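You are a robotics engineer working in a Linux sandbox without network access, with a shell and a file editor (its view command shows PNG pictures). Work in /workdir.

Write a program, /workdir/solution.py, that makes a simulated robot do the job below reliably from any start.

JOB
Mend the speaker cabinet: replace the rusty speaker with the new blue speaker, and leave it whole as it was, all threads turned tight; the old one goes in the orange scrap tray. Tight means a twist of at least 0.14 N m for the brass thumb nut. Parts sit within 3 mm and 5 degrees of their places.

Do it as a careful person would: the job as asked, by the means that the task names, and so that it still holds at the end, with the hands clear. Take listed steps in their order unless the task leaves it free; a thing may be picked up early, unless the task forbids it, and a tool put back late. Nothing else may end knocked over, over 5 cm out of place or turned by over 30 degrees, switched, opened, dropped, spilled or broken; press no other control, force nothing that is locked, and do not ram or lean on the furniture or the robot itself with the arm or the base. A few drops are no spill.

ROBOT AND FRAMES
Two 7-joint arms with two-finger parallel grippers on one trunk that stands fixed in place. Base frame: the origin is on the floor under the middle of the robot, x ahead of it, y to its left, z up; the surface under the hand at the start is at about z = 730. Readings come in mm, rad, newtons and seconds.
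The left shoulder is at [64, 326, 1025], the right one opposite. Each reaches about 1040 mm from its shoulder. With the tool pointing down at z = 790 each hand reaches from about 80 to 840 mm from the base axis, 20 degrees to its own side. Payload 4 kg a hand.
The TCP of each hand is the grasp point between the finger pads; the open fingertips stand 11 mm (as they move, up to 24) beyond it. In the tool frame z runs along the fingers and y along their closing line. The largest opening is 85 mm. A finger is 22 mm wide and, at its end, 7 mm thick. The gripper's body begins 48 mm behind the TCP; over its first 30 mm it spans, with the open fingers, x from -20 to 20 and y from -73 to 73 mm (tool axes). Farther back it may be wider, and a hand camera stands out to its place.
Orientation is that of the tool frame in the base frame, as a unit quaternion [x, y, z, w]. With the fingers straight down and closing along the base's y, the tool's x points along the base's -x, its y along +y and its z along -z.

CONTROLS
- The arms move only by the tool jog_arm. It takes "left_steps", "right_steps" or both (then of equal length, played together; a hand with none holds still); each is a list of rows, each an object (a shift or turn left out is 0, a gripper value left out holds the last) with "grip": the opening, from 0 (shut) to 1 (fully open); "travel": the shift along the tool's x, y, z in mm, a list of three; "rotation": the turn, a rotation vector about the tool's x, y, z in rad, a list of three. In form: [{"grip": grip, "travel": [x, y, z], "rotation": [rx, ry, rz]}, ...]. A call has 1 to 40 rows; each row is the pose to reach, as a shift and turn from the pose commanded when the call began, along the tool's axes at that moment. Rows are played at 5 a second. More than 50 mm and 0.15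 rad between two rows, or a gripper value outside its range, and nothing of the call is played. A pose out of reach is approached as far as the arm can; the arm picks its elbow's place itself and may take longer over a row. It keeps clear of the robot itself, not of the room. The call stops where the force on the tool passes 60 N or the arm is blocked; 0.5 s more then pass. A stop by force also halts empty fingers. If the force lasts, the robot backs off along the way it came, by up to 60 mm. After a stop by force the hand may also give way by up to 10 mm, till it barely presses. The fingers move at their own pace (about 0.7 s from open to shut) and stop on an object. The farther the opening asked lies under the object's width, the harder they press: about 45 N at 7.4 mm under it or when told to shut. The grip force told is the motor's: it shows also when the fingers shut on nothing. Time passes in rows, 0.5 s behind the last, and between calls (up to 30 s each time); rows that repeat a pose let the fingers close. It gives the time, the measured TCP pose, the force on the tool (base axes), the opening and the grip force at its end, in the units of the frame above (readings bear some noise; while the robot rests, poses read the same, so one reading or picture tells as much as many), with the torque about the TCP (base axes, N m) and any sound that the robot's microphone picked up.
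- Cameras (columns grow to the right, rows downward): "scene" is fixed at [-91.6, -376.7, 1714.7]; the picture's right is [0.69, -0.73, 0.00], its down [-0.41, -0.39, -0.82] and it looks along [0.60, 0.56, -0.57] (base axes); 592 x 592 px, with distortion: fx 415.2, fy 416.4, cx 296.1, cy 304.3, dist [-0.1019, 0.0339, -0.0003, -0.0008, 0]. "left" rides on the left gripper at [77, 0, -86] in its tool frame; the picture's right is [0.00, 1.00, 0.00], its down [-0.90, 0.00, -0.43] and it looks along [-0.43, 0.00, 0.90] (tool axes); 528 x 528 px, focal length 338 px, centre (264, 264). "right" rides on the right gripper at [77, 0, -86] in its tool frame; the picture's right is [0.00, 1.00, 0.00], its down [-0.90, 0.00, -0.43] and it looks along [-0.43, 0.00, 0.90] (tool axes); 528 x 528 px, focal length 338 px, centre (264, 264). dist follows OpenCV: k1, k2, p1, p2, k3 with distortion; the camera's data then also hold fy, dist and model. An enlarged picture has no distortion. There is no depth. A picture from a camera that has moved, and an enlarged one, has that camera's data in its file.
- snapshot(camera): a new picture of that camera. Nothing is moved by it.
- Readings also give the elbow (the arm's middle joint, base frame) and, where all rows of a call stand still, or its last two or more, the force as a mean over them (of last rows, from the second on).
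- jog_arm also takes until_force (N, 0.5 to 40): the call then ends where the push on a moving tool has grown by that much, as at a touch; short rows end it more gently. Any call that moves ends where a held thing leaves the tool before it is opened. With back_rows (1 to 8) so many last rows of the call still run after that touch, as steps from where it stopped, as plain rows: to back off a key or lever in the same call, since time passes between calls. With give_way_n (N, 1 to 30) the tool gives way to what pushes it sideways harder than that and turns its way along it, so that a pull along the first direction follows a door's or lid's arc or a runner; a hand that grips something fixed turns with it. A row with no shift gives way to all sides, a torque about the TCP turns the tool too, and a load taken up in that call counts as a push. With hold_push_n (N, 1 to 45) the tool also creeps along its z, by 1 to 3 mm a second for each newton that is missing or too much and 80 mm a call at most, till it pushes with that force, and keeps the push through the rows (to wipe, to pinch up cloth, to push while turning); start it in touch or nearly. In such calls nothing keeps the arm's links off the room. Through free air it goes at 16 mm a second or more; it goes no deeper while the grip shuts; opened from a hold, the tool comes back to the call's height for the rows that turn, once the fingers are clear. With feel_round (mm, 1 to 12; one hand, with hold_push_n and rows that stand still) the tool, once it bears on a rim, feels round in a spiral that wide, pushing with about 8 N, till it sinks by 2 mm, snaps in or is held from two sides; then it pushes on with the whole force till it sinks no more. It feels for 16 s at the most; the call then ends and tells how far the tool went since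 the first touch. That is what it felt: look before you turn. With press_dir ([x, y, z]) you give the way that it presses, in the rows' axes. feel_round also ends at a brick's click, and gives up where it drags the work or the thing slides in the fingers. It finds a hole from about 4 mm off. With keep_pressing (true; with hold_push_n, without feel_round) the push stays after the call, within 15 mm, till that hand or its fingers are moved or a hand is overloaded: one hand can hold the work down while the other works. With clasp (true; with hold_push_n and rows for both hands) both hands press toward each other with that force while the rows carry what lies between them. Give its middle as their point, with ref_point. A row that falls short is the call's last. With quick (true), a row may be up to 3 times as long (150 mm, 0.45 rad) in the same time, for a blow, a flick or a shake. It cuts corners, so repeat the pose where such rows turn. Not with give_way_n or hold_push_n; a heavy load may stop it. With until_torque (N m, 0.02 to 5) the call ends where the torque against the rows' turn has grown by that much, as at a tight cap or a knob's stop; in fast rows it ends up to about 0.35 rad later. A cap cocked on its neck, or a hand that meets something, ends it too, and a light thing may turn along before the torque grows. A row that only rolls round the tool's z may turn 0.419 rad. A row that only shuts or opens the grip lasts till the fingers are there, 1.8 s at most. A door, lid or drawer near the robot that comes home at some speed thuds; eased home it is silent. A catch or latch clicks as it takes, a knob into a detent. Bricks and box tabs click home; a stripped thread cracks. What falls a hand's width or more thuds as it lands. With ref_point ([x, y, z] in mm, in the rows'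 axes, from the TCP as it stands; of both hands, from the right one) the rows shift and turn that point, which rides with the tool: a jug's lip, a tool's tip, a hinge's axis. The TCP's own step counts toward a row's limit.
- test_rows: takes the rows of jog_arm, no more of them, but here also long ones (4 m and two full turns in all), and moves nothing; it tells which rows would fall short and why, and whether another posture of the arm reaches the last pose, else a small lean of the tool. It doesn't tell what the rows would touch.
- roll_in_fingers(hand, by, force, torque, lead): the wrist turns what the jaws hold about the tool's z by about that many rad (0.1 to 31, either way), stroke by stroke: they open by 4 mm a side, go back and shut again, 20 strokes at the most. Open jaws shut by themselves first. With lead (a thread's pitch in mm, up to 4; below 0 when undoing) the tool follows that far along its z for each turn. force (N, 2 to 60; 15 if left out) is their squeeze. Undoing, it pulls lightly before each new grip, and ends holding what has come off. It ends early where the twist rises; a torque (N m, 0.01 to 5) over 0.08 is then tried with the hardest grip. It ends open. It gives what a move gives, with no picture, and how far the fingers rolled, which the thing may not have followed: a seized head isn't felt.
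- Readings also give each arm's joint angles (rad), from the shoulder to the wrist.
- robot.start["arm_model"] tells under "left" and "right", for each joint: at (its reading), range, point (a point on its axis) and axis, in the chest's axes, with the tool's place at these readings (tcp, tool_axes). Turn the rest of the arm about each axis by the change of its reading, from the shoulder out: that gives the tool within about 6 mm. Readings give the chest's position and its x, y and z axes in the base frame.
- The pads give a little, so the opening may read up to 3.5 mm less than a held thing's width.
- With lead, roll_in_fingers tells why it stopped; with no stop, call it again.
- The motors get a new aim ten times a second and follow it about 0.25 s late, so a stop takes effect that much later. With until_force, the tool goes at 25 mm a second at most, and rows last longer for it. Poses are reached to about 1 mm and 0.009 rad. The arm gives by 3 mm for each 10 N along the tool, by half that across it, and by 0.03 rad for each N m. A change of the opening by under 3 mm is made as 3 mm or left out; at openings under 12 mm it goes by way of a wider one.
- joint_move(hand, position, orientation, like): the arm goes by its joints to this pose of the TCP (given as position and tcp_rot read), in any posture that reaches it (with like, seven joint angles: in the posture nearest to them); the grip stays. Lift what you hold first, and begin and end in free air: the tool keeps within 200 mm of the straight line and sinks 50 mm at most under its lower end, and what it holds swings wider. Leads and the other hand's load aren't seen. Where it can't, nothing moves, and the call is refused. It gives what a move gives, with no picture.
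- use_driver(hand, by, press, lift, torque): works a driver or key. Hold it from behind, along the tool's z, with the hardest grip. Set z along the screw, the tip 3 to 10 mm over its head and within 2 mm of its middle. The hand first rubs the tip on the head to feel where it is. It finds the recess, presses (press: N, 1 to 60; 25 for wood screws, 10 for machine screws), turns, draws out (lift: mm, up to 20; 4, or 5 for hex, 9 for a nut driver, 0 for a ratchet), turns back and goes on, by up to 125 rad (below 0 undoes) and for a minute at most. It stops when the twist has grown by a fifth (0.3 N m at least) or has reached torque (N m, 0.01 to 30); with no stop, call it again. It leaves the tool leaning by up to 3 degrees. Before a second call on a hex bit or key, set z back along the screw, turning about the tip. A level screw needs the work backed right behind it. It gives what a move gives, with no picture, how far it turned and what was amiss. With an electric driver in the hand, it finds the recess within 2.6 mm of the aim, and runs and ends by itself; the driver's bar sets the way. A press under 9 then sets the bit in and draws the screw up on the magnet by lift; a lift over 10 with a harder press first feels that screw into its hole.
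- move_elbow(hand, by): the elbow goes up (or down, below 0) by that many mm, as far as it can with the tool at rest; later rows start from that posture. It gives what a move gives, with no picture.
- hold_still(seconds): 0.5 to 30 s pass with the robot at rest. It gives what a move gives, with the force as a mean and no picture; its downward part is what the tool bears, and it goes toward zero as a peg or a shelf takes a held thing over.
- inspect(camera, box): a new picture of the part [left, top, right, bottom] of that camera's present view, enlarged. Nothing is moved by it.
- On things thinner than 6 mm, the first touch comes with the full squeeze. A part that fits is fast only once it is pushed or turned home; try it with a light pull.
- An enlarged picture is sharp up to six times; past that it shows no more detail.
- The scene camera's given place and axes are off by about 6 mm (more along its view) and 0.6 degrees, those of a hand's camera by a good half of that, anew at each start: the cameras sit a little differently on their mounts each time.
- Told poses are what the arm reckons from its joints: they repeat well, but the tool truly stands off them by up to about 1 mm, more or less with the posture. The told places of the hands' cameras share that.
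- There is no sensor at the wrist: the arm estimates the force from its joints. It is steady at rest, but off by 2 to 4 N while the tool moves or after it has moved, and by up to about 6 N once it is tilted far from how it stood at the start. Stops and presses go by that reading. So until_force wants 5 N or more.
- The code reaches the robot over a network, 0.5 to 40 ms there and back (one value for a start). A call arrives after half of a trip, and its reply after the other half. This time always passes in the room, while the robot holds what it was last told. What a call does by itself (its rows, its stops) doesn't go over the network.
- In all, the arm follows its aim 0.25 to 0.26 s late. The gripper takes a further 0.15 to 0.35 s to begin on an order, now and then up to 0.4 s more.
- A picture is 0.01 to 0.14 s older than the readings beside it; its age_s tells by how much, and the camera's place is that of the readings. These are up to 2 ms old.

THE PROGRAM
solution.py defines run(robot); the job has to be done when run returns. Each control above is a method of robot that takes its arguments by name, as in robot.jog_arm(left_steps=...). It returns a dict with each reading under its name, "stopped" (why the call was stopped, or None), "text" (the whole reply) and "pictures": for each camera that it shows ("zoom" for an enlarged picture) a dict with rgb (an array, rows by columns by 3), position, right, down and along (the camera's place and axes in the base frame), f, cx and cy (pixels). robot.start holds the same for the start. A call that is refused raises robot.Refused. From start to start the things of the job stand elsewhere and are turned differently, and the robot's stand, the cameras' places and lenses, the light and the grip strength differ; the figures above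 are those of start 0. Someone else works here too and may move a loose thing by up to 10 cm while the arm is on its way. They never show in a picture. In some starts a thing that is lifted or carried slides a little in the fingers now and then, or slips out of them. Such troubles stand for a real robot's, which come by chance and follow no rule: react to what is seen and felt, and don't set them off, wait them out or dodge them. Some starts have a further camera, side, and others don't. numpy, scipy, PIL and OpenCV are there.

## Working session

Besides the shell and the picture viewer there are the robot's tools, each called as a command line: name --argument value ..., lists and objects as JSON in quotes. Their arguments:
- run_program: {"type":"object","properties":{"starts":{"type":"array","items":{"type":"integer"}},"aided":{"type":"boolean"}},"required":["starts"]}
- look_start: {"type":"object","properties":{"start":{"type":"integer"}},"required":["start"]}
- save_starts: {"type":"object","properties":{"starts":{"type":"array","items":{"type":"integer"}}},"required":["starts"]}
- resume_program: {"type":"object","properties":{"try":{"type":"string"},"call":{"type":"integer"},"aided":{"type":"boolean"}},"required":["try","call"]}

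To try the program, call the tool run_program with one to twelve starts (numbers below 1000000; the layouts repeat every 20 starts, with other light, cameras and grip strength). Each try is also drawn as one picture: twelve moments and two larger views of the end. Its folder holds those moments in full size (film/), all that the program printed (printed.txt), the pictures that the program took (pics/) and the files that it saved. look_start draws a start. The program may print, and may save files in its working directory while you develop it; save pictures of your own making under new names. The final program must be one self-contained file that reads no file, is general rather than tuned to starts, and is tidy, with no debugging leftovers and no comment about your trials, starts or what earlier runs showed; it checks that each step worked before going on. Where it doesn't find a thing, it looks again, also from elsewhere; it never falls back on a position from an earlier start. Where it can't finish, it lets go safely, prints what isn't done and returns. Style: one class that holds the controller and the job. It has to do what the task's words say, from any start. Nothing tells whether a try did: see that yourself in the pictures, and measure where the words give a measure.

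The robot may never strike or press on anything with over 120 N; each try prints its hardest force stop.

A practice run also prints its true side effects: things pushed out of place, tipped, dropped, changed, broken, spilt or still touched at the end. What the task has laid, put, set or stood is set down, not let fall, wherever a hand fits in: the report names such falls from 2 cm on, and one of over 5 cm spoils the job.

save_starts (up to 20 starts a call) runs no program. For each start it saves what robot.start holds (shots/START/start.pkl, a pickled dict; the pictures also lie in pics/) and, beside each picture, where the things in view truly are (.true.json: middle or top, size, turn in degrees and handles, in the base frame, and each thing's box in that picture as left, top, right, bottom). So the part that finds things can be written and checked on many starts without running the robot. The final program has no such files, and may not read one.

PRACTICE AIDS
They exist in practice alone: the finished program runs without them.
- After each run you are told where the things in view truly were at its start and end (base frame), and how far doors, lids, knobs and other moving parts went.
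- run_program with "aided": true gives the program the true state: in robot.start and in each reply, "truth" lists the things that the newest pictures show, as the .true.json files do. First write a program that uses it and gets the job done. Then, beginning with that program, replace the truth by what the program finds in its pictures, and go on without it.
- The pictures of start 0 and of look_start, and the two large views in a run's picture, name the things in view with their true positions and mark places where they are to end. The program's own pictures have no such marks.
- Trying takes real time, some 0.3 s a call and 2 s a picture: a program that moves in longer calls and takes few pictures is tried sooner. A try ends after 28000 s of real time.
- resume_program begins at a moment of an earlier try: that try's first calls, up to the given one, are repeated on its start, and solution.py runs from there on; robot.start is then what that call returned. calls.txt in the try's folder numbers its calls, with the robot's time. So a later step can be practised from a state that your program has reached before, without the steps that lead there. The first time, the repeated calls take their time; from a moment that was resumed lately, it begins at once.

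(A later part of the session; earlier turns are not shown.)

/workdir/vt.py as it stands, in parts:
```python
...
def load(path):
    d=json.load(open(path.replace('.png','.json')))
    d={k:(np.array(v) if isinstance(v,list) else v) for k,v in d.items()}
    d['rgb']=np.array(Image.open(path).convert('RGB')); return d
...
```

```bash
cd /workdir && ls && ls dev && cat dev/p0_head.py && cat dev/p1_see.py
```

```text
aided_v1.py
body.py
dev
kin.py
lib.py
mont.py
pics
pk.py
runs
shots
solution.py
start0
tab.py
vt.py
core.py
dims.py
dims2.py
dims3.py
mounts.pkl
off.py
p0_head.py
p1_see.py
t1.py
t2.py
t3.py
t4.py
t5.py
t6.py
"""Mend the speaker cabinet: swap the rusty speaker for the blue one.

Lengths are in mm and angles in degrees, in the robot's base frame. A pose is a
pair (point, rotation matrix). Things are found by matching their outlines in
the pictures of the hand cameras.
"""
from itertools import product
from types import SimpleNamespace

import cv2
import numpy as np
from numpy.lib.stride_tricks import sliding_window_view
from numpy.linalg import norm
from scipy.spatial.transform import Rotation

UP = np.array([0.0, 0.0, 1.0])
LEVEL = np.eye(3)
SIGNS = ((-1, 1), (1, 1), (-1, -1), (1, -1))

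# Colour weights that fall across an edge, along its outward normal.
LIGHT = np.ones(3) / 3
BLUE = np.array([-1.0, 0.0, 1.0])

# Which of x, y, z and the turns about them a fit may change.
FLAT, UPRIGHT, FREE = (0, 1, 5), (0, 1, 2, 5), (0, 1, 2, 3, 4, 5)


def turn(vector):
    """The rotation matrix of a rotation vector in radians."""
    return Rotation.from_rotvec(vector).as_matrix()


def spin(angle):
    """A turn about the upright axis."""
    return turn(np.radians(angle) * UP)


def pitch(angle):
    """A turn about the y axis."""
    return turn([0, np.radians(angle), 0])


def wrap(angle, period=360):
    return (angle + period / 2) % period - period / 2


def yaw_of(rotation):
    return np.degrees(np.arctan2(rotation[1, 0] - rotation[0, 1], rotation[0, 0] + rotation[1, 1]))


def lean_of(rotation):
    return np.degrees(np.arccos(np.clip(rotation[2, 2], -1, 1)))


def azimuth_of(vector):
    return np.degrees(np.arctan2(vector[1], vector[0]))


def circle(radius, z=0, x=0, y=0, count=40):
    """Points of a level circle, with their outward normals and tangents."""
    angles = np.arange(count) * 2 * np.pi / count
    out = np.c_[np.cos(angles), np.sin(angles), np.zeros(count)]
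    return np.stack([out * radius + [x, y, z], out, np.cross(out, UP)], 1)


def rectangle(half_x, half_y, z=0, x=0, y=0, corner=1.5, step=5):
    """The same for the straight sides of a level rectangle."""
    edge = []
    for out, half, length in ((LEVEL[0], half_x, half_y), (LEVEL[1], half_y, half_x)):
        along = np.cross(out, UP)
        places = np.linspace(corner - length, length - corner, max(2, int(2 * length / step)))
        edge += [(side * half * out + s * along + [x, y, z], side * out, along) for s in places for side in (1, -1)]
    return np.array(edge)


def flanks(eye, radius, heights, x=0, y=0):
    """The same for the two sides of an upright cylinder seen from eye."""
    offset = eye[:2] - [x, y]
    spread = np.degrees(np.arccos(radius / max(norm(offset), radius)))
    outs = [spin(azimuth_of(offset) + side * spread)[:, 0] for side in (1, -1)]
    return np.array([(radius * out + [x, y, z], out, UP) for out in outs for z in heights])


    # ------------------------------------------------------------ outlines
    # Each gives a list of (edge, colour) in the thing's own frame, as seen from
    # eye. With colour None any change of colour counts as the edge.

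    SLOTS = np.vstack([rectangle(2.5, 25, 0, i * x, j * 70) for i, j in SIGNS for x in (28, 39, 50)])
    SPOKES = np.array([[[32 + 13 * f, 8.1 * side, 22.2 - 10 * f], [0, side, 0], [13, 0, -10]] @ spin(angle).T
                       for angle in range(0, 360, 45) for side in (1, -1) for f in np.linspace(0, 1, 4)])
    HOLES = np.vstack([circle(3.2, 4, 49 * i, 49 * j, 12) for i, j in SIGNS])
    FLANGE = rectangle(62, 62, 4, corner=16)
    RIM = rectangle(77, 87, 28, corner=20)
    RING = circle(1, count=32)

    def panel_outline(self, eye):
        """The vent slots; the origin is the middle of the plate's top."""
        return [(self.SLOTS, BLUE)]

    def tray_outline(self, eye):
        """The rim; the origin is under the middle of the floor."""
        return [(self.RIM, None)]

    def speaker_outline(self, eye):
        """Flange, holes, spokes and label; the origin is under the flange."""
        def faces(edge):
            return ((eye - edge[:, 0]) * edge[:, 1]).sum(1) > 0

        def unhidden(edge):
            points = edge[:, 0]
            clear = np.ones(len(edge), bool)
            for z, radius in ((20, 42), (32, 29), (48, 29)):
                crossing = points + (eye - points) * ((z - points[:, 2:]) / (eye[2] - points[:, 2:]))
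                clear &= (points[:, 2] > z - 9) | (norm(crossing[:, :2], axis=1) > radius)
            return edge[clear]

        flange = self.FLANGE.copy()
        flange[faces(flange), 0, 2] = 0
        return [(unhidden(np.vstack([flange, self.HOLES[faces(self.HOLES)]])), None),
                (np.vstack([unhidden(self.SPOKES), circle(21.15, 48)]), LIGHT)]

    def stud_edge(self, eye, x=0, y=0):
        tip = circle(2, 16.1, x, y, 24)
        behind = tip[:, 1, :2] @ (eye[:2] - [x, y]) < -0.3 * norm(eye[:2] - [x, y])
        return np.vstack([flanks(eye, 2.5, np.linspace(6, 14, 6), x, y), tip[behind]])

    def stud_outline(self, eye):
        """One stud in front of the blue flange; the origin is its foot."""
        return [(self.stud_edge(eye), -BLUE)]

    def baffle_outline(self, eye):
        """The bare opening and its studs; the origin is the opening's middle."""
        return [(circle(51.8), -LIGHT), (np.vstack([self.stud_edge(eye, 49 * i, 49 * j) for i, j in SIGNS]), BLUE)]

    def nut_outline(self, eye):
        """Contour and bore; the origin is the nut's middle, z points to its head."""
        parts, facing, aside = [], self.RING[:, 1] @ eye > 10, norm(eye[:2])
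        for radius, z, cap in ((9.45, 12, 1), (9.9, 1, -1), (6.2, -11.9, -1)):
            rim = self.RING[facing != (cap * (eye[2] - z) > 0)]
            rim[:, 0] = radius * rim[:, 0] + z * UP
            rim[:, 1] += cap * UP
            parts.append(rim)
        if aside > 40:
            parts += [flanks(eye, 10, np.linspace(2, 10, 5)), flanks(eye, 6.2, np.linspace(-10.5, -1.5, 5))]
        edge = np.vstack(parts)
        sight = eye - edge[:, 0]
        line = edge[:, :1] + np.arange(-24, 25, 1.5)[:, None] * (sight / norm(sight, axis=1)[:, None])[:, None]
        inside = (norm(line[..., :2], axis=2) < np.where(line[..., 2] > 1.2, 9.2, 5.5)) & (abs(line[..., 2]) < 11.7)
        outline = [(edge[~inside.any(1)], None)]
        if abs(eye[2]) > 0.3 * aside:
            outline.append((circle(2.77, np.copysign(12, eye[2]), count=20), -LIGHT))
        return outline

    # -------------------------------------------------------------- seeing

    def camera(self, view, mount=None):
        """Place and axes of the camera of a view, corrected for how it sits on its mount."""
        mount = self.mounts[view.hand] if mount is None else mount
        return view.eye + view.axes @ mount[:3], view.axes @ turn(mount[3:])

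    def project(self, view, points, mount=None):
        eye, axes = self.camera(view, mount)
        local = (points - eye) @ axes
        return view.centre + view.focal * local[..., :2] / np.maximum(local[..., 2:], 1)

    def visible(self, view, points):
        """Which points lie inside the picture and are not behind the fingers."""
        pixels = self.project(view, points)
        seen = ((pixels > 3) & (pixels < len(view.rgb) - 4)).all(-1)
        eye = (self.camera(view)[0] - view.tcp) @ view.tool
        sight = (points - view.tcp) @ view.tool - eye
        tip = self.fingertip(view.width)
        for x in (13, 4, -4, -13):
            share = (x - eye[0]) / np.minimum(sight[..., 0], -1e-6)
            y = abs(eye[1] + share * sight[..., 1]) - view.width / 2
            z = eye[2] + share * sight[..., 2]
            seen &= (share > 1.05) | (z > tip + 4) | ((y < -2.5) & (z > -42)) | (y > 15 + 0.8 * (tip - z))
        return seen

    @staticmethod
    def fingertip(width):
        """How far the fingertips stand beyond the TCP at an opening."""
        return 24 - 13 * (width / 85) ** 2.5

    @staticmethod
    def sample(image, pixels):
        pixels = pixels.astype(np.float32)
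        return cv2.remap(image, pixels[..., 0], pixels[..., 1], cv2.INTER_LINEAR, borderMode=cv2.BORDER_REPLICATE)

    def trace(self, view, edge, colour, span):
        """Look across an edge, span to either side, for where the picture shows it.

        Returns the pixels, the edge's normals in mm per pixel and where an edge was found.
        """
        pixels = self.project(view, edge[:, 0])
        out, along = (self.project(view, edge[:, 0] + 0.05 * edge[:, k]) - pixels for k in (1, 2))
        along /= norm(along, axis=1)[:, None] + 1e-12
        across = along[:, ::-1] * [1, -1]
        across *= np.sign((across * out).sum(1))[:, None]
        scale = (edge[:, 0] - view.eye) @ view.axes[:, 2] / view.focal
        reach = max(2.5, span / np.median(scale))
        step = max(0.5, reach / 24)
        offsets = np.arange(-np.ceil(reach / step) - 2, np.ceil(reach / step) + 3) * step
        line = pixels[:, None] + offsets[:, None] * across[:, None]
        rgb = sum(self.sample(view.rgb, line + k * along[:, None]) for k in (-1, 0, 1)) / 3
        change = rgb[:, :-4] + rgb[:, 1:-3] - rgb[:, 3:-1] - rgb[:, 4:]
        fall = norm(change, axis=2) if colour is None else change @ colour
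        offsets = offsets[2:-2]
        best = np.clip(np.argmax(fall * (1 - 0.4 * (offsets / reach) ** 2), 1), 1, len(offsets) - 2)
        before, peak, after = (fall[np.arange(len(fall)), best + k] for k in (-1, 0, 1))
        shift = offsets[best] + step * np.clip((before - after) / np.minimum(2 * (before + after) - 4 * peak, -1e-6), -1, 1)
        return pixels + shift[:, None] * across, across * scale[:, None], (peak >= np.maximum(before, after)) & (peak > 5)

    def fit(self, views, outline, pose, free, spans=(2.5, 1.5, 1, 0.7), calibrate=False):
        """Refine a pose until the outline lies on the edges in the views.

        Returns the pose and the share of the outline that matches. With calibrate,
        the camera's seat on its mount is refined along with it.
        """
        (point, rotation), hand = pose, views[0].hand
        free = list(free) + list(range(6, 12)) * calibrate
        nudge = np.repeat([1e-2, 1e-4] * 2, 3)
        prior = np.diag(np.repeat([0.1, 2, 0.3, 100], 3)[free] ** 2)
        for span in spans:
            found, shown, whole = [], 0, 0
            for view in views:
                for edge, colour in outline((self.camera(view)[0] - point) @ rotation):
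                    placed = edge @ rotation.T
                    placed[:, 0] += point
                    seen = self.visible(view, placed[:, 0])
                    shown, whole = shown + seen.sum(), whole + len(edge)
                    if seen.any():
                        pixels, normals, good = self.trace(view, placed[seen], colour, span)
                        found.append((view, placed[seen][good, 0] - point, pixels[good], normals[good]))
            if shown < 0.2 * whole or not shown:
                return pose, 0.0

            def misfit(x):
                mount, turned = self.mounts[hand] + x[6:], turn(x[3:6])
                return np.concatenate([((self.project(v, point + x[:3] + arms @ turned.T, mount) - at) * n).sum(1)
                                       for v, arms, at, n in found])

            x = np.zeros(12)
            errors = misfit(x)
            slopes = np.stack([(misfit(np.diag(nudge)[k]) - errors) / nudge[k] for k in free], 1)
            for width in (0.5, 0.5, 0.35, 0.25, 0.25, 0.25):
                weighted = slopes.T / (1 + (errors / (span * width)) ** 2) ** 2
                x[free] -= np.linalg.solve(weighted @ slopes + prior, weighted @ errors + prior @ x[free])
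                errors = misfit(x)
            point, rotation = point + x[:3], turn(x[3:6]) @ rotation
            self.mounts[hand] = self.mounts[hand] + x[6:]
        return (point, rotation), (abs(errors) < 0.7 * span).sum() / shown

    def search(self, view, thing, around, reach):
        """Poses within reach of a point at which the view shows a thing's outline, best first.

        The view is mapped onto a level plane. Tile by tile, the outline of each way that
        the thing may rest is slid over the directions of the edges in that map.
        """
        eye, cell, level = self.camera(view)[0], thing.cell, around[2] + thing.level
        slack = min(15, int(np.ceil(reach / cell)))
        tile = 2 * slack + 1
        rings = int(np.ceil((reach / cell - slack) / tile - 1e-6))
        half = rings * tile + slack + int(thing.radius / cell)
        grid = around * [1, 1, 0] + level * UP + np.moveaxis(np.mgrid[-half:half + 1, -half:half + 1, :1] * cell, 0, -1)[:, :, 0]
        blur = max(0.3, 0.45 * cell * view.focal / norm(around - eye))
        flat = self.sample(cv2.GaussianBlur(view.rgb, (0, 0), blur), self.project(view, grid))
        seen = self.visible(view, grid)
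        dx, dy = (cv2.Sobel(np.sqrt(flat + 8), -1, k, 1 - k, scale=1 / 8) for k in (0, 1))
        field = ((dx + 1j * dy) ** 2).sum(2) / ((dx * dx + dy * dy).sum(2) + 0.04) * seen
        field = cv2.GaussianBlur(np.dstack([field.real, field.imag]), (0, 0), 0.7) @ np.array([1, 1j])
        windows = sliding_window_view(field.astype(np.complex64), (tile, tile))
        coloured = cv2.blur((thing.colour(*np.moveaxis(flat + 4, -1, 0)) & seen).astype(np.float32),
                            (tile + int(thing.radius / cell) // 2,) * 2)

        def onto_map(points, z):
            return eye + (points - eye) * ((z - eye[2]) / np.minimum(points[..., 2:] - eye[2], -1))

        matches = []
        for i, j in product(half + tile * np.arange(-rings, rings + 1), repeat=2):
            if coloured[i, j] < 0.01:
                continue
            for height, rotation in thing.rests(onto_map(grid[i, j], level)):
                point = onto_map(grid[i, j], height + thing.level) - thing.level * UP
                edge = np.vstack([e for e, _ in thing.outline((eye - point) @ rotation)]) @ rotation.T
                places = onto_map(point + edge[:, 0], level)
                along = (onto_map(point + edge[:, 0] + 0.05 * edge[:, 2], level) - places)[:, :2] @ [1, 1j]
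                cells = np.clip(np.rint((places - grid[slack, slack])[:, :2] / cell).astype(int), 0, len(windows) - 1)
                normals = -np.conj(along / (abs(along) + 1e-12)).astype(np.complex64) ** 2
                score = np.tensordot(normals, windows[cells[:, 0], cells[:, 1]], 1).real / len(edge)
                a, b = np.unravel_index(score.argmax(), score.shape)
                point = onto_map(grid[i + a - slack, j + b - slack], height + thing.level) - thing.level * UP
                matches.append((score[a, b], (point, rotation)))
        return sorted(matches, key=lambda match: -match[0])
```

```bash
cd /workdir && cat lib.py && cat body.py && cat dev/off.py && cat dev/t6.py
```

```text
import numpy as np, json
from scipy.spatial.transform import Rotation as Rot
def Rz(a): return Rot.from_euler('z',a,degrees=True).as_matrix()
def Ry(a): return Rot.from_euler('y',a,degrees=True).as_matrix()
def ori(az,tilt=0): return Rz(az)@Ry(-tilt)@np.diag([1.,-1,-1])
def wrap(a,p=360): return (a+p/2)%p-p/2
SH=np.array([60,330,1025.])
def stretch(p,az,tilt): return np.linalg.norm(np.array(p)-309.5*ori(az,tilt)[:,2]-SH)
def bearing(p): return np.degrees(np.arctan2(p[1]-SH[1],p[0]-SH[0]))
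UP=np.array([0,0,1.])
class C:
    def __init__(s,robot,h='left'):
        s.r=robot; s.st=dict(robot.start); s.h=h
        if h+'_position' not in s.st: s.upd(robot.hold_still(seconds=0.5))
        s.sync(); s.az,s.tilt=s.angles()
    def upd(s,o):
        s.st.update(o); return o
    def pose(s,h=None):
        h=h or s.h
        return np.array(s.st[h+'_position'],float),Rot.from_quat(s.st[h+'_tcp_rot']).as_matrix()
    def angles(s):
        p,R=s.pose(); az=np.degrees(np.arctan2(R[0,1],-R[1,1])); b=bearing(p)
        return b+wrap(az-b),np.degrees(np.arcsin(R[2,0]))
    def sync(s): s.p,s.R=s.pose()
    def play(s,poses,grip=None,tag='',**kw):
        rows=[]; last=np.zeros(3)
        for p,az,tilt in poses:
            w=Rot.from_matrix(s.R.T@ori(az,tilt)).as_rotvec()
            if np.linalg.norm(w-last)>2: w=w*(1-2*np.pi/np.linalg.norm(w))
            last=w
            row={'travel':(s.R.T@(p-s.p)).tolist(),'rotation':w.tolist()}
            if grip is not None: row['grip']=grip
            rows.append(row)
        o=s.upd(s.r.jog_arm(**{s.h+'_steps':rows},**kw))
        az0=s.az
        s.p,s.az,s.tilt=poses[-1]; s.R=ori(s.az,s.tilt)
        if o['stopped']:
            if 'measured one' in o['stopped']:
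                s.sync(); s.az=s.angles()[0]
            else:
                d=poses[-1][0]-poses[0][0]; d=d/max(1e-6,np.linalg.norm(d))
                s.p=s.p+d*((s.pose()[0]-s.p)@d)
        s.rep(o,tag); return o
    def move(s,p=None,az=None,tilt=None,grip=None,step=45,rstep=8.2,hold=0,**kw):
        p=s.p if p is None else np.array(p,float); az=s.az if az is None else az; tilt=s.tilt if tilt is None else tilt
        n=int(max(1,np.ceil(np.linalg.norm(p-s.p)/step),np.ceil(np.hypot(az-s.az,tilt-s.tilt)/rstep)))
        poses=[(s.p+(p-s.p)*f,s.az+(az-s.az)*f,s.tilt+(tilt-s.tilt)*f) for f in np.minimum(1,np.arange(1,n+1+hold)/n)]
        for i in range(0,len(poses),20 if abs(az-s.az)>160 and rstep<10 else 40):
            o=s.play(poses[i:i+(20 if abs(poses[-1][1]-poses[0][1])*n/max(1,n-1)>160 and rstep<10 else 40)],grip,'move',**kw)
            if o['stopped']: break
        return o
    def settle(s,tol=0.4,n=2):
        p=s.p.copy()
        for i in range(n):
            if np.linalg.norm((s.pose()[0]-p)[:2])<tol: break
            s.sync(); s.move(p)
    def turn(s,az,dz=0,pivot=0,**kw):
        "about the upright axis through the point pivot mm beyond the TCP"
        q=s.p+pivot*ori(s.az,s.tilt)[:,2]
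        if s.tilt==0:
            by=-np.radians(az-s.az); n=int(np.ceil(abs(by)/0.41))
            rows=[{'travel':[0,0,-dz*(i+1)/n],'rotation':[0,0,by*(i+1)/n]} for i in range(n)]
            o=s.upd(s.r.jog_arm(**{s.h+'_steps':rows},**kw))
            s.p=s.p+dz*UP; s.az=az; s.R=s.R@Rz(np.degrees(by))
            if o['stopped']: s.sync(); s.az=s.angles()[0]
            s.rep(o,'roll'); return o
        n=int(np.ceil(abs(az-s.az)/8.2))
        return s.play([(q+dz*f*UP-pivot*ori(s.az+(az-s.az)*f,s.tilt)[:,2],s.az+(az-s.az)*f,s.tilt) for f in np.arange(1,n+1)/n],tag='swing',**kw)
    def grip(s,mm,**kw): return s.play([(s.p,s.az,s.tilt)],mm/85,tag='grip',**kw)
    def rep(s,o,tag=''):
        h=s.h; p,R=s.pose()
        print('%6.1f %-5s'%(o['t'],tag),p,'%.0f/%.0f'%(s.az,s.tilt),'err',np.round(p-s.p,1),np.round(np.degrees(Rot.from_matrix(R@ori(s.az,s.tilt).T).as_rotvec()),1),'F',o.get(h+'_ft_force'),'Tz',o.get(h+'_torque')[2],'g',o.get(h+'_grip_width'),o.get(h+'_grip_force'),'q4,7',o[h+'_joint angles'][3],o[h+'_joint angles'][6],
          [l[:150] for l in o['text'].split('\n') if not l.startswith(('left_','right_','chest','head','t:','left joints','right joints'))] or '')
    def still(s,t=0.5):
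        o=s.upd(s.r.hold_still(seconds=t)); s.rep(o,'still'); return o
    def keep(s,o,tag):
        import pickle
        s.k=getattr(s,'k',0)+1
        pic=list(o['pictures'].values())[0]
        pickle.dump(dict(pic=pic,pose=s.pose(),width=s.st[s.h+'_grip_width'],truth=o.get('truth')),open('v%03d_%s.pkl'%(s.k,tag),'wb'))
        s.T=o.get('truth',[]); return o
    def snap(s,tag,cam=None): return s.keep(s.r.snapshot(camera=cam or s.h),tag)
    def zoom(s,tag,box): return s.keep(s.r.inspect(camera=s.h,box=box),tag)
    def tr(s,name,near=None):
        T=[t for t in s.T if t['name'].startswith(name)]
        if near is not None: T.sort(key=lambda t:np.linalg.norm(np.array(t['centre'][:2])-near[:2]))
        if not T: print('   not seen',name); return None,None
        t=T[0]; print('    true',t['name'],t['centre'],t['yaw'],t['tilt'])
        return np.array(t['centre']),t['yaw']
    def view(s,P,dist,az,tilt,grip=None):
        R=ori(az,tilt); look=R@np.array([-0.43,0,0.903])
        return s.move(np.array(P)-dist*look-R@np.array([77,0,-86.]),az,tilt,grip)
PIV=14
def nut_grasp(P):
    b=bearing(P)
    if stretch([P[0],P[1],802],0,0)<722: return 0,b-155,b+155
    ok=[d for d in range(0,90,2) if stretch([P[0],P[1],798],b+d,15)<716]
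    return 15,b-max(ok),b+max(ok)
def nut_tcp(P,top,az,tilt):
    return np.array([P[0],P[1],top-4+tilt*0.15])-PIV*ori(az,tilt)[:,2]
def sp_tcp(P,top,az,tilt):
    t=np.radians(tilt)
    return np.array([P[0],P[1],top-15+10*np.cos(t)+11*np.sin(t)])-10*ori(az,tilt)[:,2]
def plan(A,ta,B,tb,dyaws):
    best=None
    for tilt in (0,15,25,35,45):
        for d in dyaws:
            for az in range(-200,160,5):
                if max(abs(az-bearing(A)),abs(az+d-bearing(B)))>(140 if tilt==0 else 100): continue
                s=max(stretch(sp_tcp(P,t,a,tilt),a,tilt) for P,t,a in ((A,ta,az),(A,885,az),(B,tb,az+d),(B,885,az+d)))
                if s<718 and (best is None or s<best[0]): best=(s,az,az+d,tilt)
        if best: return best
def run(robot):
    c=C(robot)
    robot.joint_move(hand='right',position=[330,-540,1080],orientation=c.st['right_tcp_rot'])
    q=Rot.from_matrix(ori(-20,25)).as_quat().tolist()
    o=c.upd(robot.joint_move(hand='left',position=[600,60,1080],orientation=q,like=[0.4,0.3,0,1.2,0,1.2,0]))
    c.sync(); c.az,c.tilt=-20,25; c.rep(o,'joint'); print(o['left_joint angles'])
    c.snap('survey'); c.tr('new'); c.tr('orange')
    C0,_=c.tr('brown'); C0[2]=817
    for az,tilt,d in ((-25,25,260),(-115,0,200),(-175,0,190),(-90,0,150),(0,0,190),(90,0,190)):
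        c.view(C0,d,az,tilt); c.still(); c.snap('calib')
    c.move([C0[0],C0[1],875],90,0,grip=0.45); c.settle(); c.snap('panel_hover')
    c.move([C0[0],C0[1],848]); c.move([C0[0],C0[1],830],step=3,until_force=5); c.still()
    c.move([C0[0],C0[1],843]); c.grip(0); c.snap('panel_grip')
    for i in range(5):
        c.move(c.p+6*UP,step=2)
        if c.pose()[0][2]>846: break
    c.move([C0[0],C0[1],862]); c.snap('panel_held'); c.tr('brown')
    PK=np.array([715,C0[1]+285,0])
    c.move(PK+862*UP,step=30); c.move(PK+792*UP,step=30); c.snap('panel_held'); c.tr('brown')
    c.move(PK+770*UP,step=3,until_force=5); c.grip(40); c.move(PK+870*UP)
    c.view([C0[0],C0[1],780],230,-25,25,grip=1); c.snap('inside')
    nuts=[c.tr('brass',C0+d)[0] for d in ([-49,49,0],[49,49,0],[-49,-49,0],[49,-49,0])]
    parks=[np.array([590,C0[1]+190+60*i,0.]) for i in range(4)][::-1]
    for P,K in zip(nuts,parks):
        tilt,lo,hi=nut_grasp(P); mid=(lo+hi)/2; print('nut',P,tilt,lo,hi)
        c.move(nut_tcp(P,860,lo,tilt),lo,tilt,grip=0.38)
        c.move(nut_tcp(P,822,lo,tilt)); c.zoom('nut_hover',[164,180,364,380]); P=c.tr('brass',P)[0]
        c.move(nut_tcp(P,786,lo,tilt),step=10,until_force=8)
        turned=0
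        while turned<360*9:
            c.grip(13); c.turn(hi,(hi-lo)/360*0.8,PIV); turned+=hi-lo
            if turned>360*5.6:
                p=c.p.copy(); z=c.pose()[0][2]; c.move(p+5*UP,step=2.5)
                if c.pose()[0][2]-z>3: break
                c.move(p)
            c.grip(29); c.turn(lo,0,PIV)
        print('turns',turned/360)
        c.grip(0); c.move(c.p+30*UP); c.zoom('nut_held',[164,180,364,380]); c.tr('brass',c.p)
        c.move(nut_tcp(P,852,hi,tilt))
        c.move(nut_tcp(K,852,0,tilt),0); c.move(nut_tcp(K,776,0,tilt)); c.zoom('nut_held',[164,180,364,380]); c.tr('brass',c.p)
        c.move(nut_tcp(K,756,0,tilt),step=3,until_force=5); c.grip(32); c.move(nut_tcp(K,860,0,tilt))
    c.view([C0[0],C0[1],780],230,-25,25,grip=1); c.snap('old'); A,ya=c.tr('rusty')
    c.view([568,C0[1]-310,760],300,-45,30); c.snap('tray'); B,yb=c.tr('orange')
    s,a0,a1,tilt=plan(A,806,B,794,[wrap(yb-ya,90)+k*90 for k in (-1,0,1)]); print('plan',s,a0,a1,tilt)
    c.move(sp_tcp(A,860,a0,tilt),a0,tilt); c.snap('old_hover'); A,ya=c.tr('rusty')
    c.move(sp_tcp(A,806,a0,tilt),step=10,until_force=8); c.grip(0); c.snap('old_grip')
    for i in range(4): c.move(c.p+6*UP,step=2)
    c.move(sp_tcp(A,880,a0,tilt),step=20); c.snap('old_held'); c.tr('rusty')
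    c.move(sp_tcp(B,880,a1,tilt),a1,step=25); c.move(sp_tcp(B,830,a1,tilt),step=25); c.snap('old_held'); c.tr('rusty')
    c.move(sp_tcp(B,785,a1,tilt),step=4,until_force=6); c.grip(85); c.move(sp_tcp(B,880,a1,tilt)); c.snap('old_done'); c.tr('rusty')
    c.view([C0[0],C0[1],765],200,-25,25); c.still(); c.snap('studs'); c.zoom('studs',[130,130,398,398]); K,_=c.tr('cream'); B=K+[11,0,0]
    c.view([740,C0[1]-280,760],300,-35,40); c.snap('new'); A,ya=c.tr('new')
    s,a0,a1,tilt=plan(A,790,B,806,[wrap(-90-ya,90)+k*90 for k in (-1,0,1)]); print('plan',s,a0,a1,tilt)
    c.move(sp_tcp(A,860,a0,tilt),a0,tilt); c.snap('new_hover'); A,y2=c.tr('new'); a1-=wrap(y2-ya,90)
    c.move(sp_tcp(A,790,a0,tilt),step=10,until_force=8); c.grip(0); c.snap('new_grip')
    c.move(sp_tcp(A,880,a0,tilt),step=20); c.snap('new_held'); c.tr('new')
    c.move(sp_tcp(B,880,a1,tilt),a1,step=25); c.move(sp_tcp(B,840,a1,tilt),step=20); c.settle(); c.snap('new_held'); A,y2=c.tr('new')
    c.move(c.p+[B[0]-A[0],B[1]-A[1],-12],a1-wrap(y2+90,90)); c.settle(); c.snap('new_held'); c.tr('new')
    c.move(c.p-30*UP,step=2,until_force=6); c.still(); c.snap('new_down'); c.tr('new')
    for i in range(3): c.move(c.p-5*UP,step=2)
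    c.move(c.p+15*UP); c.move(c.p+4*UP); c.move(c.p-4*UP); c.grip(85); c.move(c.p+70*UP)
    c.view([C0[0],C0[1],765],200,-25,25); c.still(); c.snap('new_in'); c.zoom('new_in',[130,130,398,398]); c.tr('new')
    K,_=c.tr('cream'); B=K+[11,0,0]
    c.view([590,C0[1]+280,755],250,0,25); c.snap('parked')
    for i,(d,K) in enumerate(zip(([-49,49,0],[49,49,0],[-49,-49,0],[49,-49,0]),parks)):
        P=B+d; tilt,lo,hi=nut_grasp(P); print('nut',P,tilt,lo,hi)
        c.move(nut_tcp(K,860,0,tilt),0,tilt,grip=0.42); c.move(nut_tcp(K,802,0,tilt)); c.zoom('park_hover',[164,180,364,380]); K=c.tr('brass',K)[0]
        c.move(nut_tcp(K,766,0,tilt),step=10,until_force=8); c.grip(0); c.zoom('nut_grip',[164,180,364,380])
        c.move(nut_tcp(K,852,0,tilt)); c.move(nut_tcp(P,852,hi,tilt),hi); c.move(nut_tcp(P,828,hi,tilt)); c.settle()
        c.zoom('stud_hover',[194,200,334,380]); N=c.tr('brass',P)[0]
        if c.st['left_grip_width']<10: print('lost'); continue
        c.move(nut_tcp(P,803,hi,tilt),step=10); c.settle()
        c.move(nut_tcp(P,782,hi,tilt),step=2,until_force=5); c.zoom('nut_on',[194,200,334,380]); N=c.tr('brass',P)[0]
        c.move(nut_tcp(P,788.5,hi,tilt)); c.grip(13)
        turned=0; dz=-2.1
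        while turned<360*8:
            a=c.az; o=c.turn(lo,-(hi-lo)/360*0.8,PIV,until_torque=0.25); turned+=a-c.az
            if o['stopped'] and turned>360*4.5: break
            c.grip(29); c.move(nut_tcp(P,max(786,790.6-turned/360*0.8),c.az,tilt)); c.turn(hi,0,PIV); c.grip(13)
        print('turns',turned/360)
        c.grip(29); c.snap('seated'); c.tr('brass',P); c.turn(min(hi,(lo+hi)/2+45),0,PIV); c.move(nut_tcp(P,786,c.az,tilt)); c.grip(0)
        if i%2:
            for k in range(10): c.move(nut_tcp(P,786,c.az-6,tilt),c.az-6,hold=2)
        else:
            c.move(nut_tcp(P,786,c.az-80,tilt),c.az-80,rstep=2.5,until_torque=0.3)
        c.grip(29); c.snap('seated'); c.tr('brass',P)
        if tilt==0:
            o=c.upd(robot.roll_in_fingers(hand='left',by=1.0,force=20,torque=0.3,lead=0.8)); c.sync(); c.az=c.angles()[0]; c.rep(o,'rif'); c.snap('seated'); c.tr('brass',P)
        c.move(nut_tcp(P,860,c.az,tilt))
    c.view([C0[0],C0[1],780],230,-25,25,grip=1); c.snap('inside_new'); K,_=c.tr('cream'); B=K+[11,0,0]
    c.view([PK[0],PK[1],756],260,0,25); c.snap('panel_park'); A,ya=c.tr('brown'); az=90+wrap(ya+90,180)
    c.move([A[0],A[1],820],az,0,grip=0.45); c.snap('panel_park'); A,ya=c.tr('brown')
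    c.move([A[0],A[1],782],step=10); c.grip(0); c.move([A[0],A[1],862]); c.move([B[0],B[1],862],90,step=30); c.settle(); c.snap('panel_held'); c.tr('brown')
    c.move([B[0],B[1],835],step=2,until_force=5); c.snap('panel_down'); c.tr('brown')
    for i in range(8):
        o=c.move(c.p-4*UP,step=2)
        if 'heard' in o: break
    c.move(c.pose()[0]); c.grip(40); c.move(c.p+60*UP); c.view([C0[0],C0[1],817],260,-25,25,grip=1); c.snap('end'); c.tr('brown')
"offline harness: the perception methods on saved views"
import pickle,glob,sys,time,os
import numpy as np
np.set_printoptions(precision=2,suppress=True,linewidth=200)
D='/workdir/dev/'
exec(open(D+'p0_head.py').read()+'class See:\n'+open(D+'p1_see.py').read())
NS=SimpleNamespace
M=pickle.load(open(D+'mounts.pkl','rb')); S=(2,3,5,6,7,8,9,10,11,17,19,34)
def mk(d):
    pic=d['pic']
    return NS(hand=d.get('hand','left'),rgb=cv2.GaussianBlur(pic['rgb'].astype(np.float32),(0,0),0.7),focal=pic['f'],centre=np.array([pic['cx'],pic['cy']])-0.5,
      eye=np.array(pic['position']),axes=Rotation.from_matrix(np.c_[pic['right'],pic['down'],pic['along']]).as_matrix(),tcp=d['pose'][0],tool=d['pose'][1],width=d['width'],truth=d['truth'])
def ld(s,tag,run='010'): return [mk(pickle.load(open(f,'rb'))) for f in sorted(glob.glob(f'/workdir/runs/{run}_start{s}/v*_{tag}.pkl'))]
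def tr(v,name): return [t for t in v.truth if t['name'].startswith(name)]
def see(s):
    j=See(); j.mounts={'left':M[s].copy(),'right':np.zeros(6)}; return j
def draw(j,v,outline,pose,r=22,size=300,txt=''):
    p,R=pose; uv0=j.project(v,p); k=size/(2*r*v.focal/norm(p-v.eye))
    im=cv2.warpAffine(np.clip(v.rgb,0,255).astype(np.uint8),np.array([[k,0,size/2-k*uv0[0]],[0,k,size/2-k*uv0[1]]]),(size,size),flags=cv2.INTER_CUBIC)
    for e,c in outline(R.T@(j.camera(v)[0]-p)):
        W=p+e[:,0]@R.T
        for u,ok in zip((j.project(v,W)-uv0)*k+size/2,j.visible(v,W)):
            if abs(u).max()<2000: cv2.circle(im,tuple(int(x*16) for x in u),18,(0,255,0) if ok else (255,0,0),-1,cv2.LINE_AA,4)
    cv2.putText(im,txt,(2,12),0,.42,(255,0,255)); return im
def sheet(ims,cols,out='/tmp/a.jpg'):
    from PIL import Image
    ims=ims+[0*ims[0]]*(-len(ims)%cols); Image.fromarray(np.vstack([np.hstack(ims[i:i+cols]) for i in range(0,len(ims),cols)])).save(out,quality=88)
from off import *
anyc=lambda r,g,b:r>0
for s in S:
    j=see(s); j.mounts['left']*=0; v=ld(s,'survey')[0]; line=str(s)
    for name,key,th,z,around,reach in (
      ('panel','brown',NS(outline=j.panel_outline,cell=2,level=0,radius=125,colour=lambda r,g,b:(g<.85*r)&(g<110),rests=lambda p:[(817,spin(a)) for a in range(-90,90,3)]),817,[680,120],200),
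      ('new','new',NS(outline=j.speaker_outline,cell=2,level=14,radius=110,colour=lambda r,g,b:b>1.4*r,rests=lambda p:[(742,spin(a)) for a in range(0,90,5)]),742,[720,-120],200),
      ('tray','orange',NS(outline=j.tray_outline,cell=2.5,level=28,radius=125,colour=lambda r,g,b:(g<.65*r)&(r>140),rests=lambda p:[(742,spin(a)) for a in range(-90,90,4)]),742,[600,-150],200)):
        t0=time.time(); m=j.search(v,th,np.r_[around,z],reach); t=tr(v,key)[0]; c=np.array(t['centre'])
        (p,R),q=j.fit([v],th.outline,m[0][1],UPRIGHT,(3,2,1.5))
        false=next((x[0] for x in m if norm((x[1][0]-c)[:2])>25),0)
        line+=' | %s %.2f/%.2f q%.2f %s %.1f %.1fs'%(name,m[0][0],false,q,(p-np.r_[c[:2],z]).round(0),wrap(yaw_of(R)-t['yaw'],90),time.time()-t0)
    print(line)
```

```bash
cd /workdir && cat kin.py && cat pk.py && ls runs && ls runs/010_start2 | head -100 && python3 -c "
import pickle
d=pickle.load(open('shots/0/start.pkl','rb'))
print(d.keys())
print(d['arm_model'])
print(d['text'][:1500])
"
```

```text
import pickle, numpy as np
from scipy.spatial.transform import Rotation as Rot
st=pickle.load(open('shots/14/start.pkl','rb'))
def fk(m,q):
    R=np.eye(3); t=np.zeros(3); pts=[]
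    for a0,p,ax,qi in zip(m['at'],m['point'],m['axis'],q):
        ax=np.array(ax); ax/=np.linalg.norm(ax); p=np.array(p)
        pts.append(R@p+t)
        Ri=Rot.from_rotvec(ax*(qi-a0)).as_matrix()
        t=t+R@(p-Ri@p); R=R@Ri
    return R@np.array(m['tcp'])+t, R@np.array(m['tool_axes']).T, pts
if __name__=='__main__':
  for h in ['left','right']:
    m=st['arm_model'][h]
    p,R,pts=fk(m,[0]*7); print(h,np.round(p,1),np.round(R,3)); print(np.round(pts,1))
  m=st['arm_model']['right']
  p,R,pts=fk(m,[0.262, 1.306, -0.497, 0.028, 0.494, 1.808, 2.864]); print(p+[0,0,1024.8],np.round(R,3),np.linalg.norm(pts[5]-np.array([60,-330,0])))
  for s in range(20):
    st=pickle.load(open(f'shots/{s}/start.pkl','rb'))
    print(s,st['left_joint angles'],st['right_joint angles'],st['left_tcp_rot'],st['right_tcp_rot'], st['arm_model']['left']['point'][0])
import sys,pickle
from PIL import Image, ImageDraw
out=sys.argv[1]; cols=int(sys.argv[2]); sz=int(sys.argv[3]); fs=sys.argv[4:]
rows=(len(fs)+cols-1)//cols
W=Image.new('RGB',(cols*sz,rows*sz))
for i,f in enumerate(fs):
    im=Image.fromarray(pickle.load(open(f,'rb'))['pic']['rgb']); k=sz/max(im.size)
    im=im.resize((int(im.size[0]*k),int(im.size[1]*k)),Image.LANCZOS)
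    ImageDraw.Draw(im).text((3,3),'/'.join(f.split('/')[-2:]),fill=(255,0,0))
    W.paste(im,((i%cols)*sz,(i//cols)*sz))
W.save(out,quality=90)
002_start4
003_start4
004_start1
004_start4
005_start4
006_start4
007_start4
008_start4
009_start0
009_start1
009_start14
010_start10
010_start11
010_start17
010_start19
010_start2
010_start3
010_start34
010_start5
010_start6
010_start7
010_start8
010_start9
011_start19
calls.txt
film
film.png
pics
printed.txt
solution.py
v001_survey.pkl
v002_calib.pkl
v003_calib.pkl
v004_calib.pkl
v005_calib.pkl
v006_calib.pkl
v007_calib.pkl
v008_panel_hover.pkl
v009_panel_grip.pkl
v010_panel_held.pkl
v011_panel_held.pkl
v012_inside.pkl
v013_nut_hover.pkl
v014_nut_held.pkl
v015_nut_held.pkl
v016_nut_hover.pkl
v017_nut_held.pkl
v018_nut_held.pkl
v019_nut_hover.pkl
v020_nut_held.pkl
v021_nut_held.pkl
v022_nut_hover.pkl
v023_nut_held.pkl
v024_nut_held.pkl
v025_old.pkl
v026_tray.pkl
v027_old_hover.pkl
v028_old_grip.pkl
v029_old_held.pkl
v030_old_held.pkl
v031_old_done.pkl
v032_studs.pkl
v033_studs.pkl
v034_new.pkl
v035_new_hover.pkl
v036_new_grip.pkl
v037_new_held.pkl
v038_new_held.pkl
v039_new_held.pkl
v040_new_down.pkl
v041_new_in.pkl
v042_new_in.pkl
v043_parked.pkl
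v044_park_hover.pkl
v045_nut_grip.pkl
v046_stud_hover.pkl
v047_nut_on.pkl
v048_seated.pkl
v049_seated.pkl
v050_seated.pkl
v051_park_hover.pkl
v052_nut_grip.pkl
v053_stud_hover.pkl
v054_nut_on.pkl
v055_seated.pkl
v056_seated.pkl
v057_seated.pkl
v058_park_hover.pkl
v059_nut_grip.pkl
v060_stud_hover.pkl
v061_park_hover.pkl
v062_nut_grip.pkl
v063_stud_hover.pkl
v064_inside_new.pkl
v065_panel_park.pkl
v066_panel_park.pkl
v067_panel_held.pkl
v068_panel_down.pkl
v069_end.pkl
dict_keys(['stopped', 'text', 't', 'left_position', 'left_tcp_rot', 'left_ft_force', 'left_torque', 'left_grip_width', 'left_grip_force', 'left_joint angles', 'left_elbow', 'right_position', 'right_tcp_rot', 'right_ft_force', 'right_torque', 'right_grip_width', 'right_grip_force', 'right_joint angles', 'right_elbow', 'chest position', 'chest axes', 'pictures', 'arm_model'])
{'left': {'at': [2.28167, -0.71611, 1.44339, 1.59034, 0.71192, 1.63956, 2.32146], 'range': [[-3.05433, 3.05433], [-2.19911, 2.19911], [-3.05433, 3.05433], [0.03491, 2.53073], [-3.05433, 3.05433], [-2.04204, 2.04204], [-3.05433, 3.05433]], 'point': [[60.0, 330.0, -128.4], [64.1, 326.5, 0.0], [159.0, 427.0, 158.7], [245.4, 528.6, 321.6], [383.5, 373.4, 340.0], [455.5, 296.1, 347.3], [455.5, 296.0, 179.8]], 'axis': [[0.0, 0.0, -1.0], [0.7578, -0.6525, 0.0], [0.4283, 0.4975, 0.7544], [0.5845, 0.4841, -0.6511], [0.6806, -0.7294, 0.0686], [0.7311, 0.6822, 0.0009], [0.0005, 0.0007, -1.0]], 'slides': [False, False, False, False, False, False, False], 'tcp': [455.5, 296.1, 37.8], 'tool_axes': [[-1.0, -0.0002, -0.0005], [-0.0002, 1.0, 0.0007], [0.0005, 0.0007, -1.0]]}, 'right': {'at': [-0.16371, 0.5325, -0.79692, 1.37881, 0.37769, 1.38387, 2.50909], 'range': [[-3.05433, 3.05433], [-2.19911, 2.19911], [-3.05433, 3.05433], [0.03491, 2.53073], [-3.05433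, 3.05433], [-2.04204, 2.04204], [-3.05433, 3.05433]], 'point': [[60.0, -330.0, -128.4], [59.1, -335.3, 0.0], [163.5, -359.0, 181.2], [265.7, -371.4, 364.8], [427.9, -245.3, 328.8], [511.8, -183.7, 309.3], [511.9, -183.3, 141.8]], 'axis': [[0.0, 0.0, 1.0], [0.163, 0.9866, 0.0], [-0.501, 0.0827, -0.8615], [-0.494, 0.79, 0.3632], [-0.7931, -0.5806, 0.184], [-0.5906, 0.807, 0.0007], [-0.0011, -0.0016, 1.0]], 'slides': [False, False, False, False, False, False, False], 'tcp': [512.0, -183.0, -0.2], 'tool_axes': [[-1.0, 0.0006, -0.0011], [0.0006, 1.0, 0.0016], [0.0011, 0.0016, -1.0]]}}
t: 0.0
left_position: [455.7, 296.1, 1062.6]
left_tcp_rot: [0.0, 1.0, 0.0, 0.0]
left_ft_force: [0.1, -0.1, -0.3]
left_torque: [0.01, 0.01, 0.0]
left_grip_width: 85.1
left_grip_force: 0.1
left_joint angles: [2.281, -0.716, 1.443, 1.59, 0.712, 1.639, 2.321]
left_elbow: [246.0, 528.1, 1345.9]
right_position: [512.0, -183.3, 1024.7]
right_tcp_rot: [0.001, 1.0, 0.001, 0.001]
right_ft_force: [0.0, 0.0, 0.0]
right_torque: [0.0, 0.0, 0.0]
right_grip_width: 85.1
right_grip_force: 0.0
right_joint angles: [-0.164, 0.532, -0.798, 1.379, 0.377, 1.384, 2.51]
right_elbow: [265.9, -371.1, 1390.0]
chest position: [0.0, -0.1, 1024.9]
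chest axes: [[1.0, -0.0004, 0.0], [0.0004, 1.0, 0.0], [0.0, 0.0, 1.0]]
```

View /workdir/start0/pics/000_scene.png

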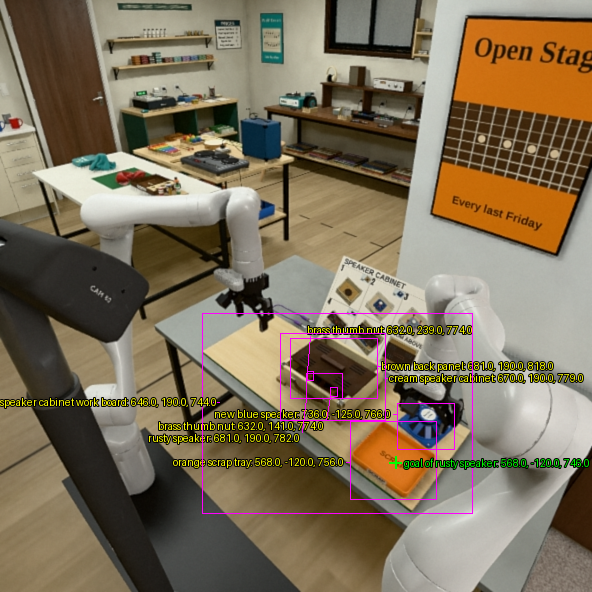

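```bash
cd /workdir && python3 pk.py /tmp/a.jpg 4 480 runs/010_start2/v001_survey.pkl runs/010_start2/v008_panel_hover.pkl runs/010_start2/v010_panel_held.pkl runs/010_start2/v012_inside.pkl runs/010_start2/v026_tray.pkl runs/010_start2/v038_new_held.pkl runs/010_start2/v043_parked.pkl runs/010_start2/v046_stud_hover.pkl runs/010_start2/v064_inside_new.pkl runs/010_start17/v*_inside_new.pkl runs/010_start19/v*_inside_new.pkl runs/010_start34/v*_inside_new.pkl
```

```text
(no output)
```

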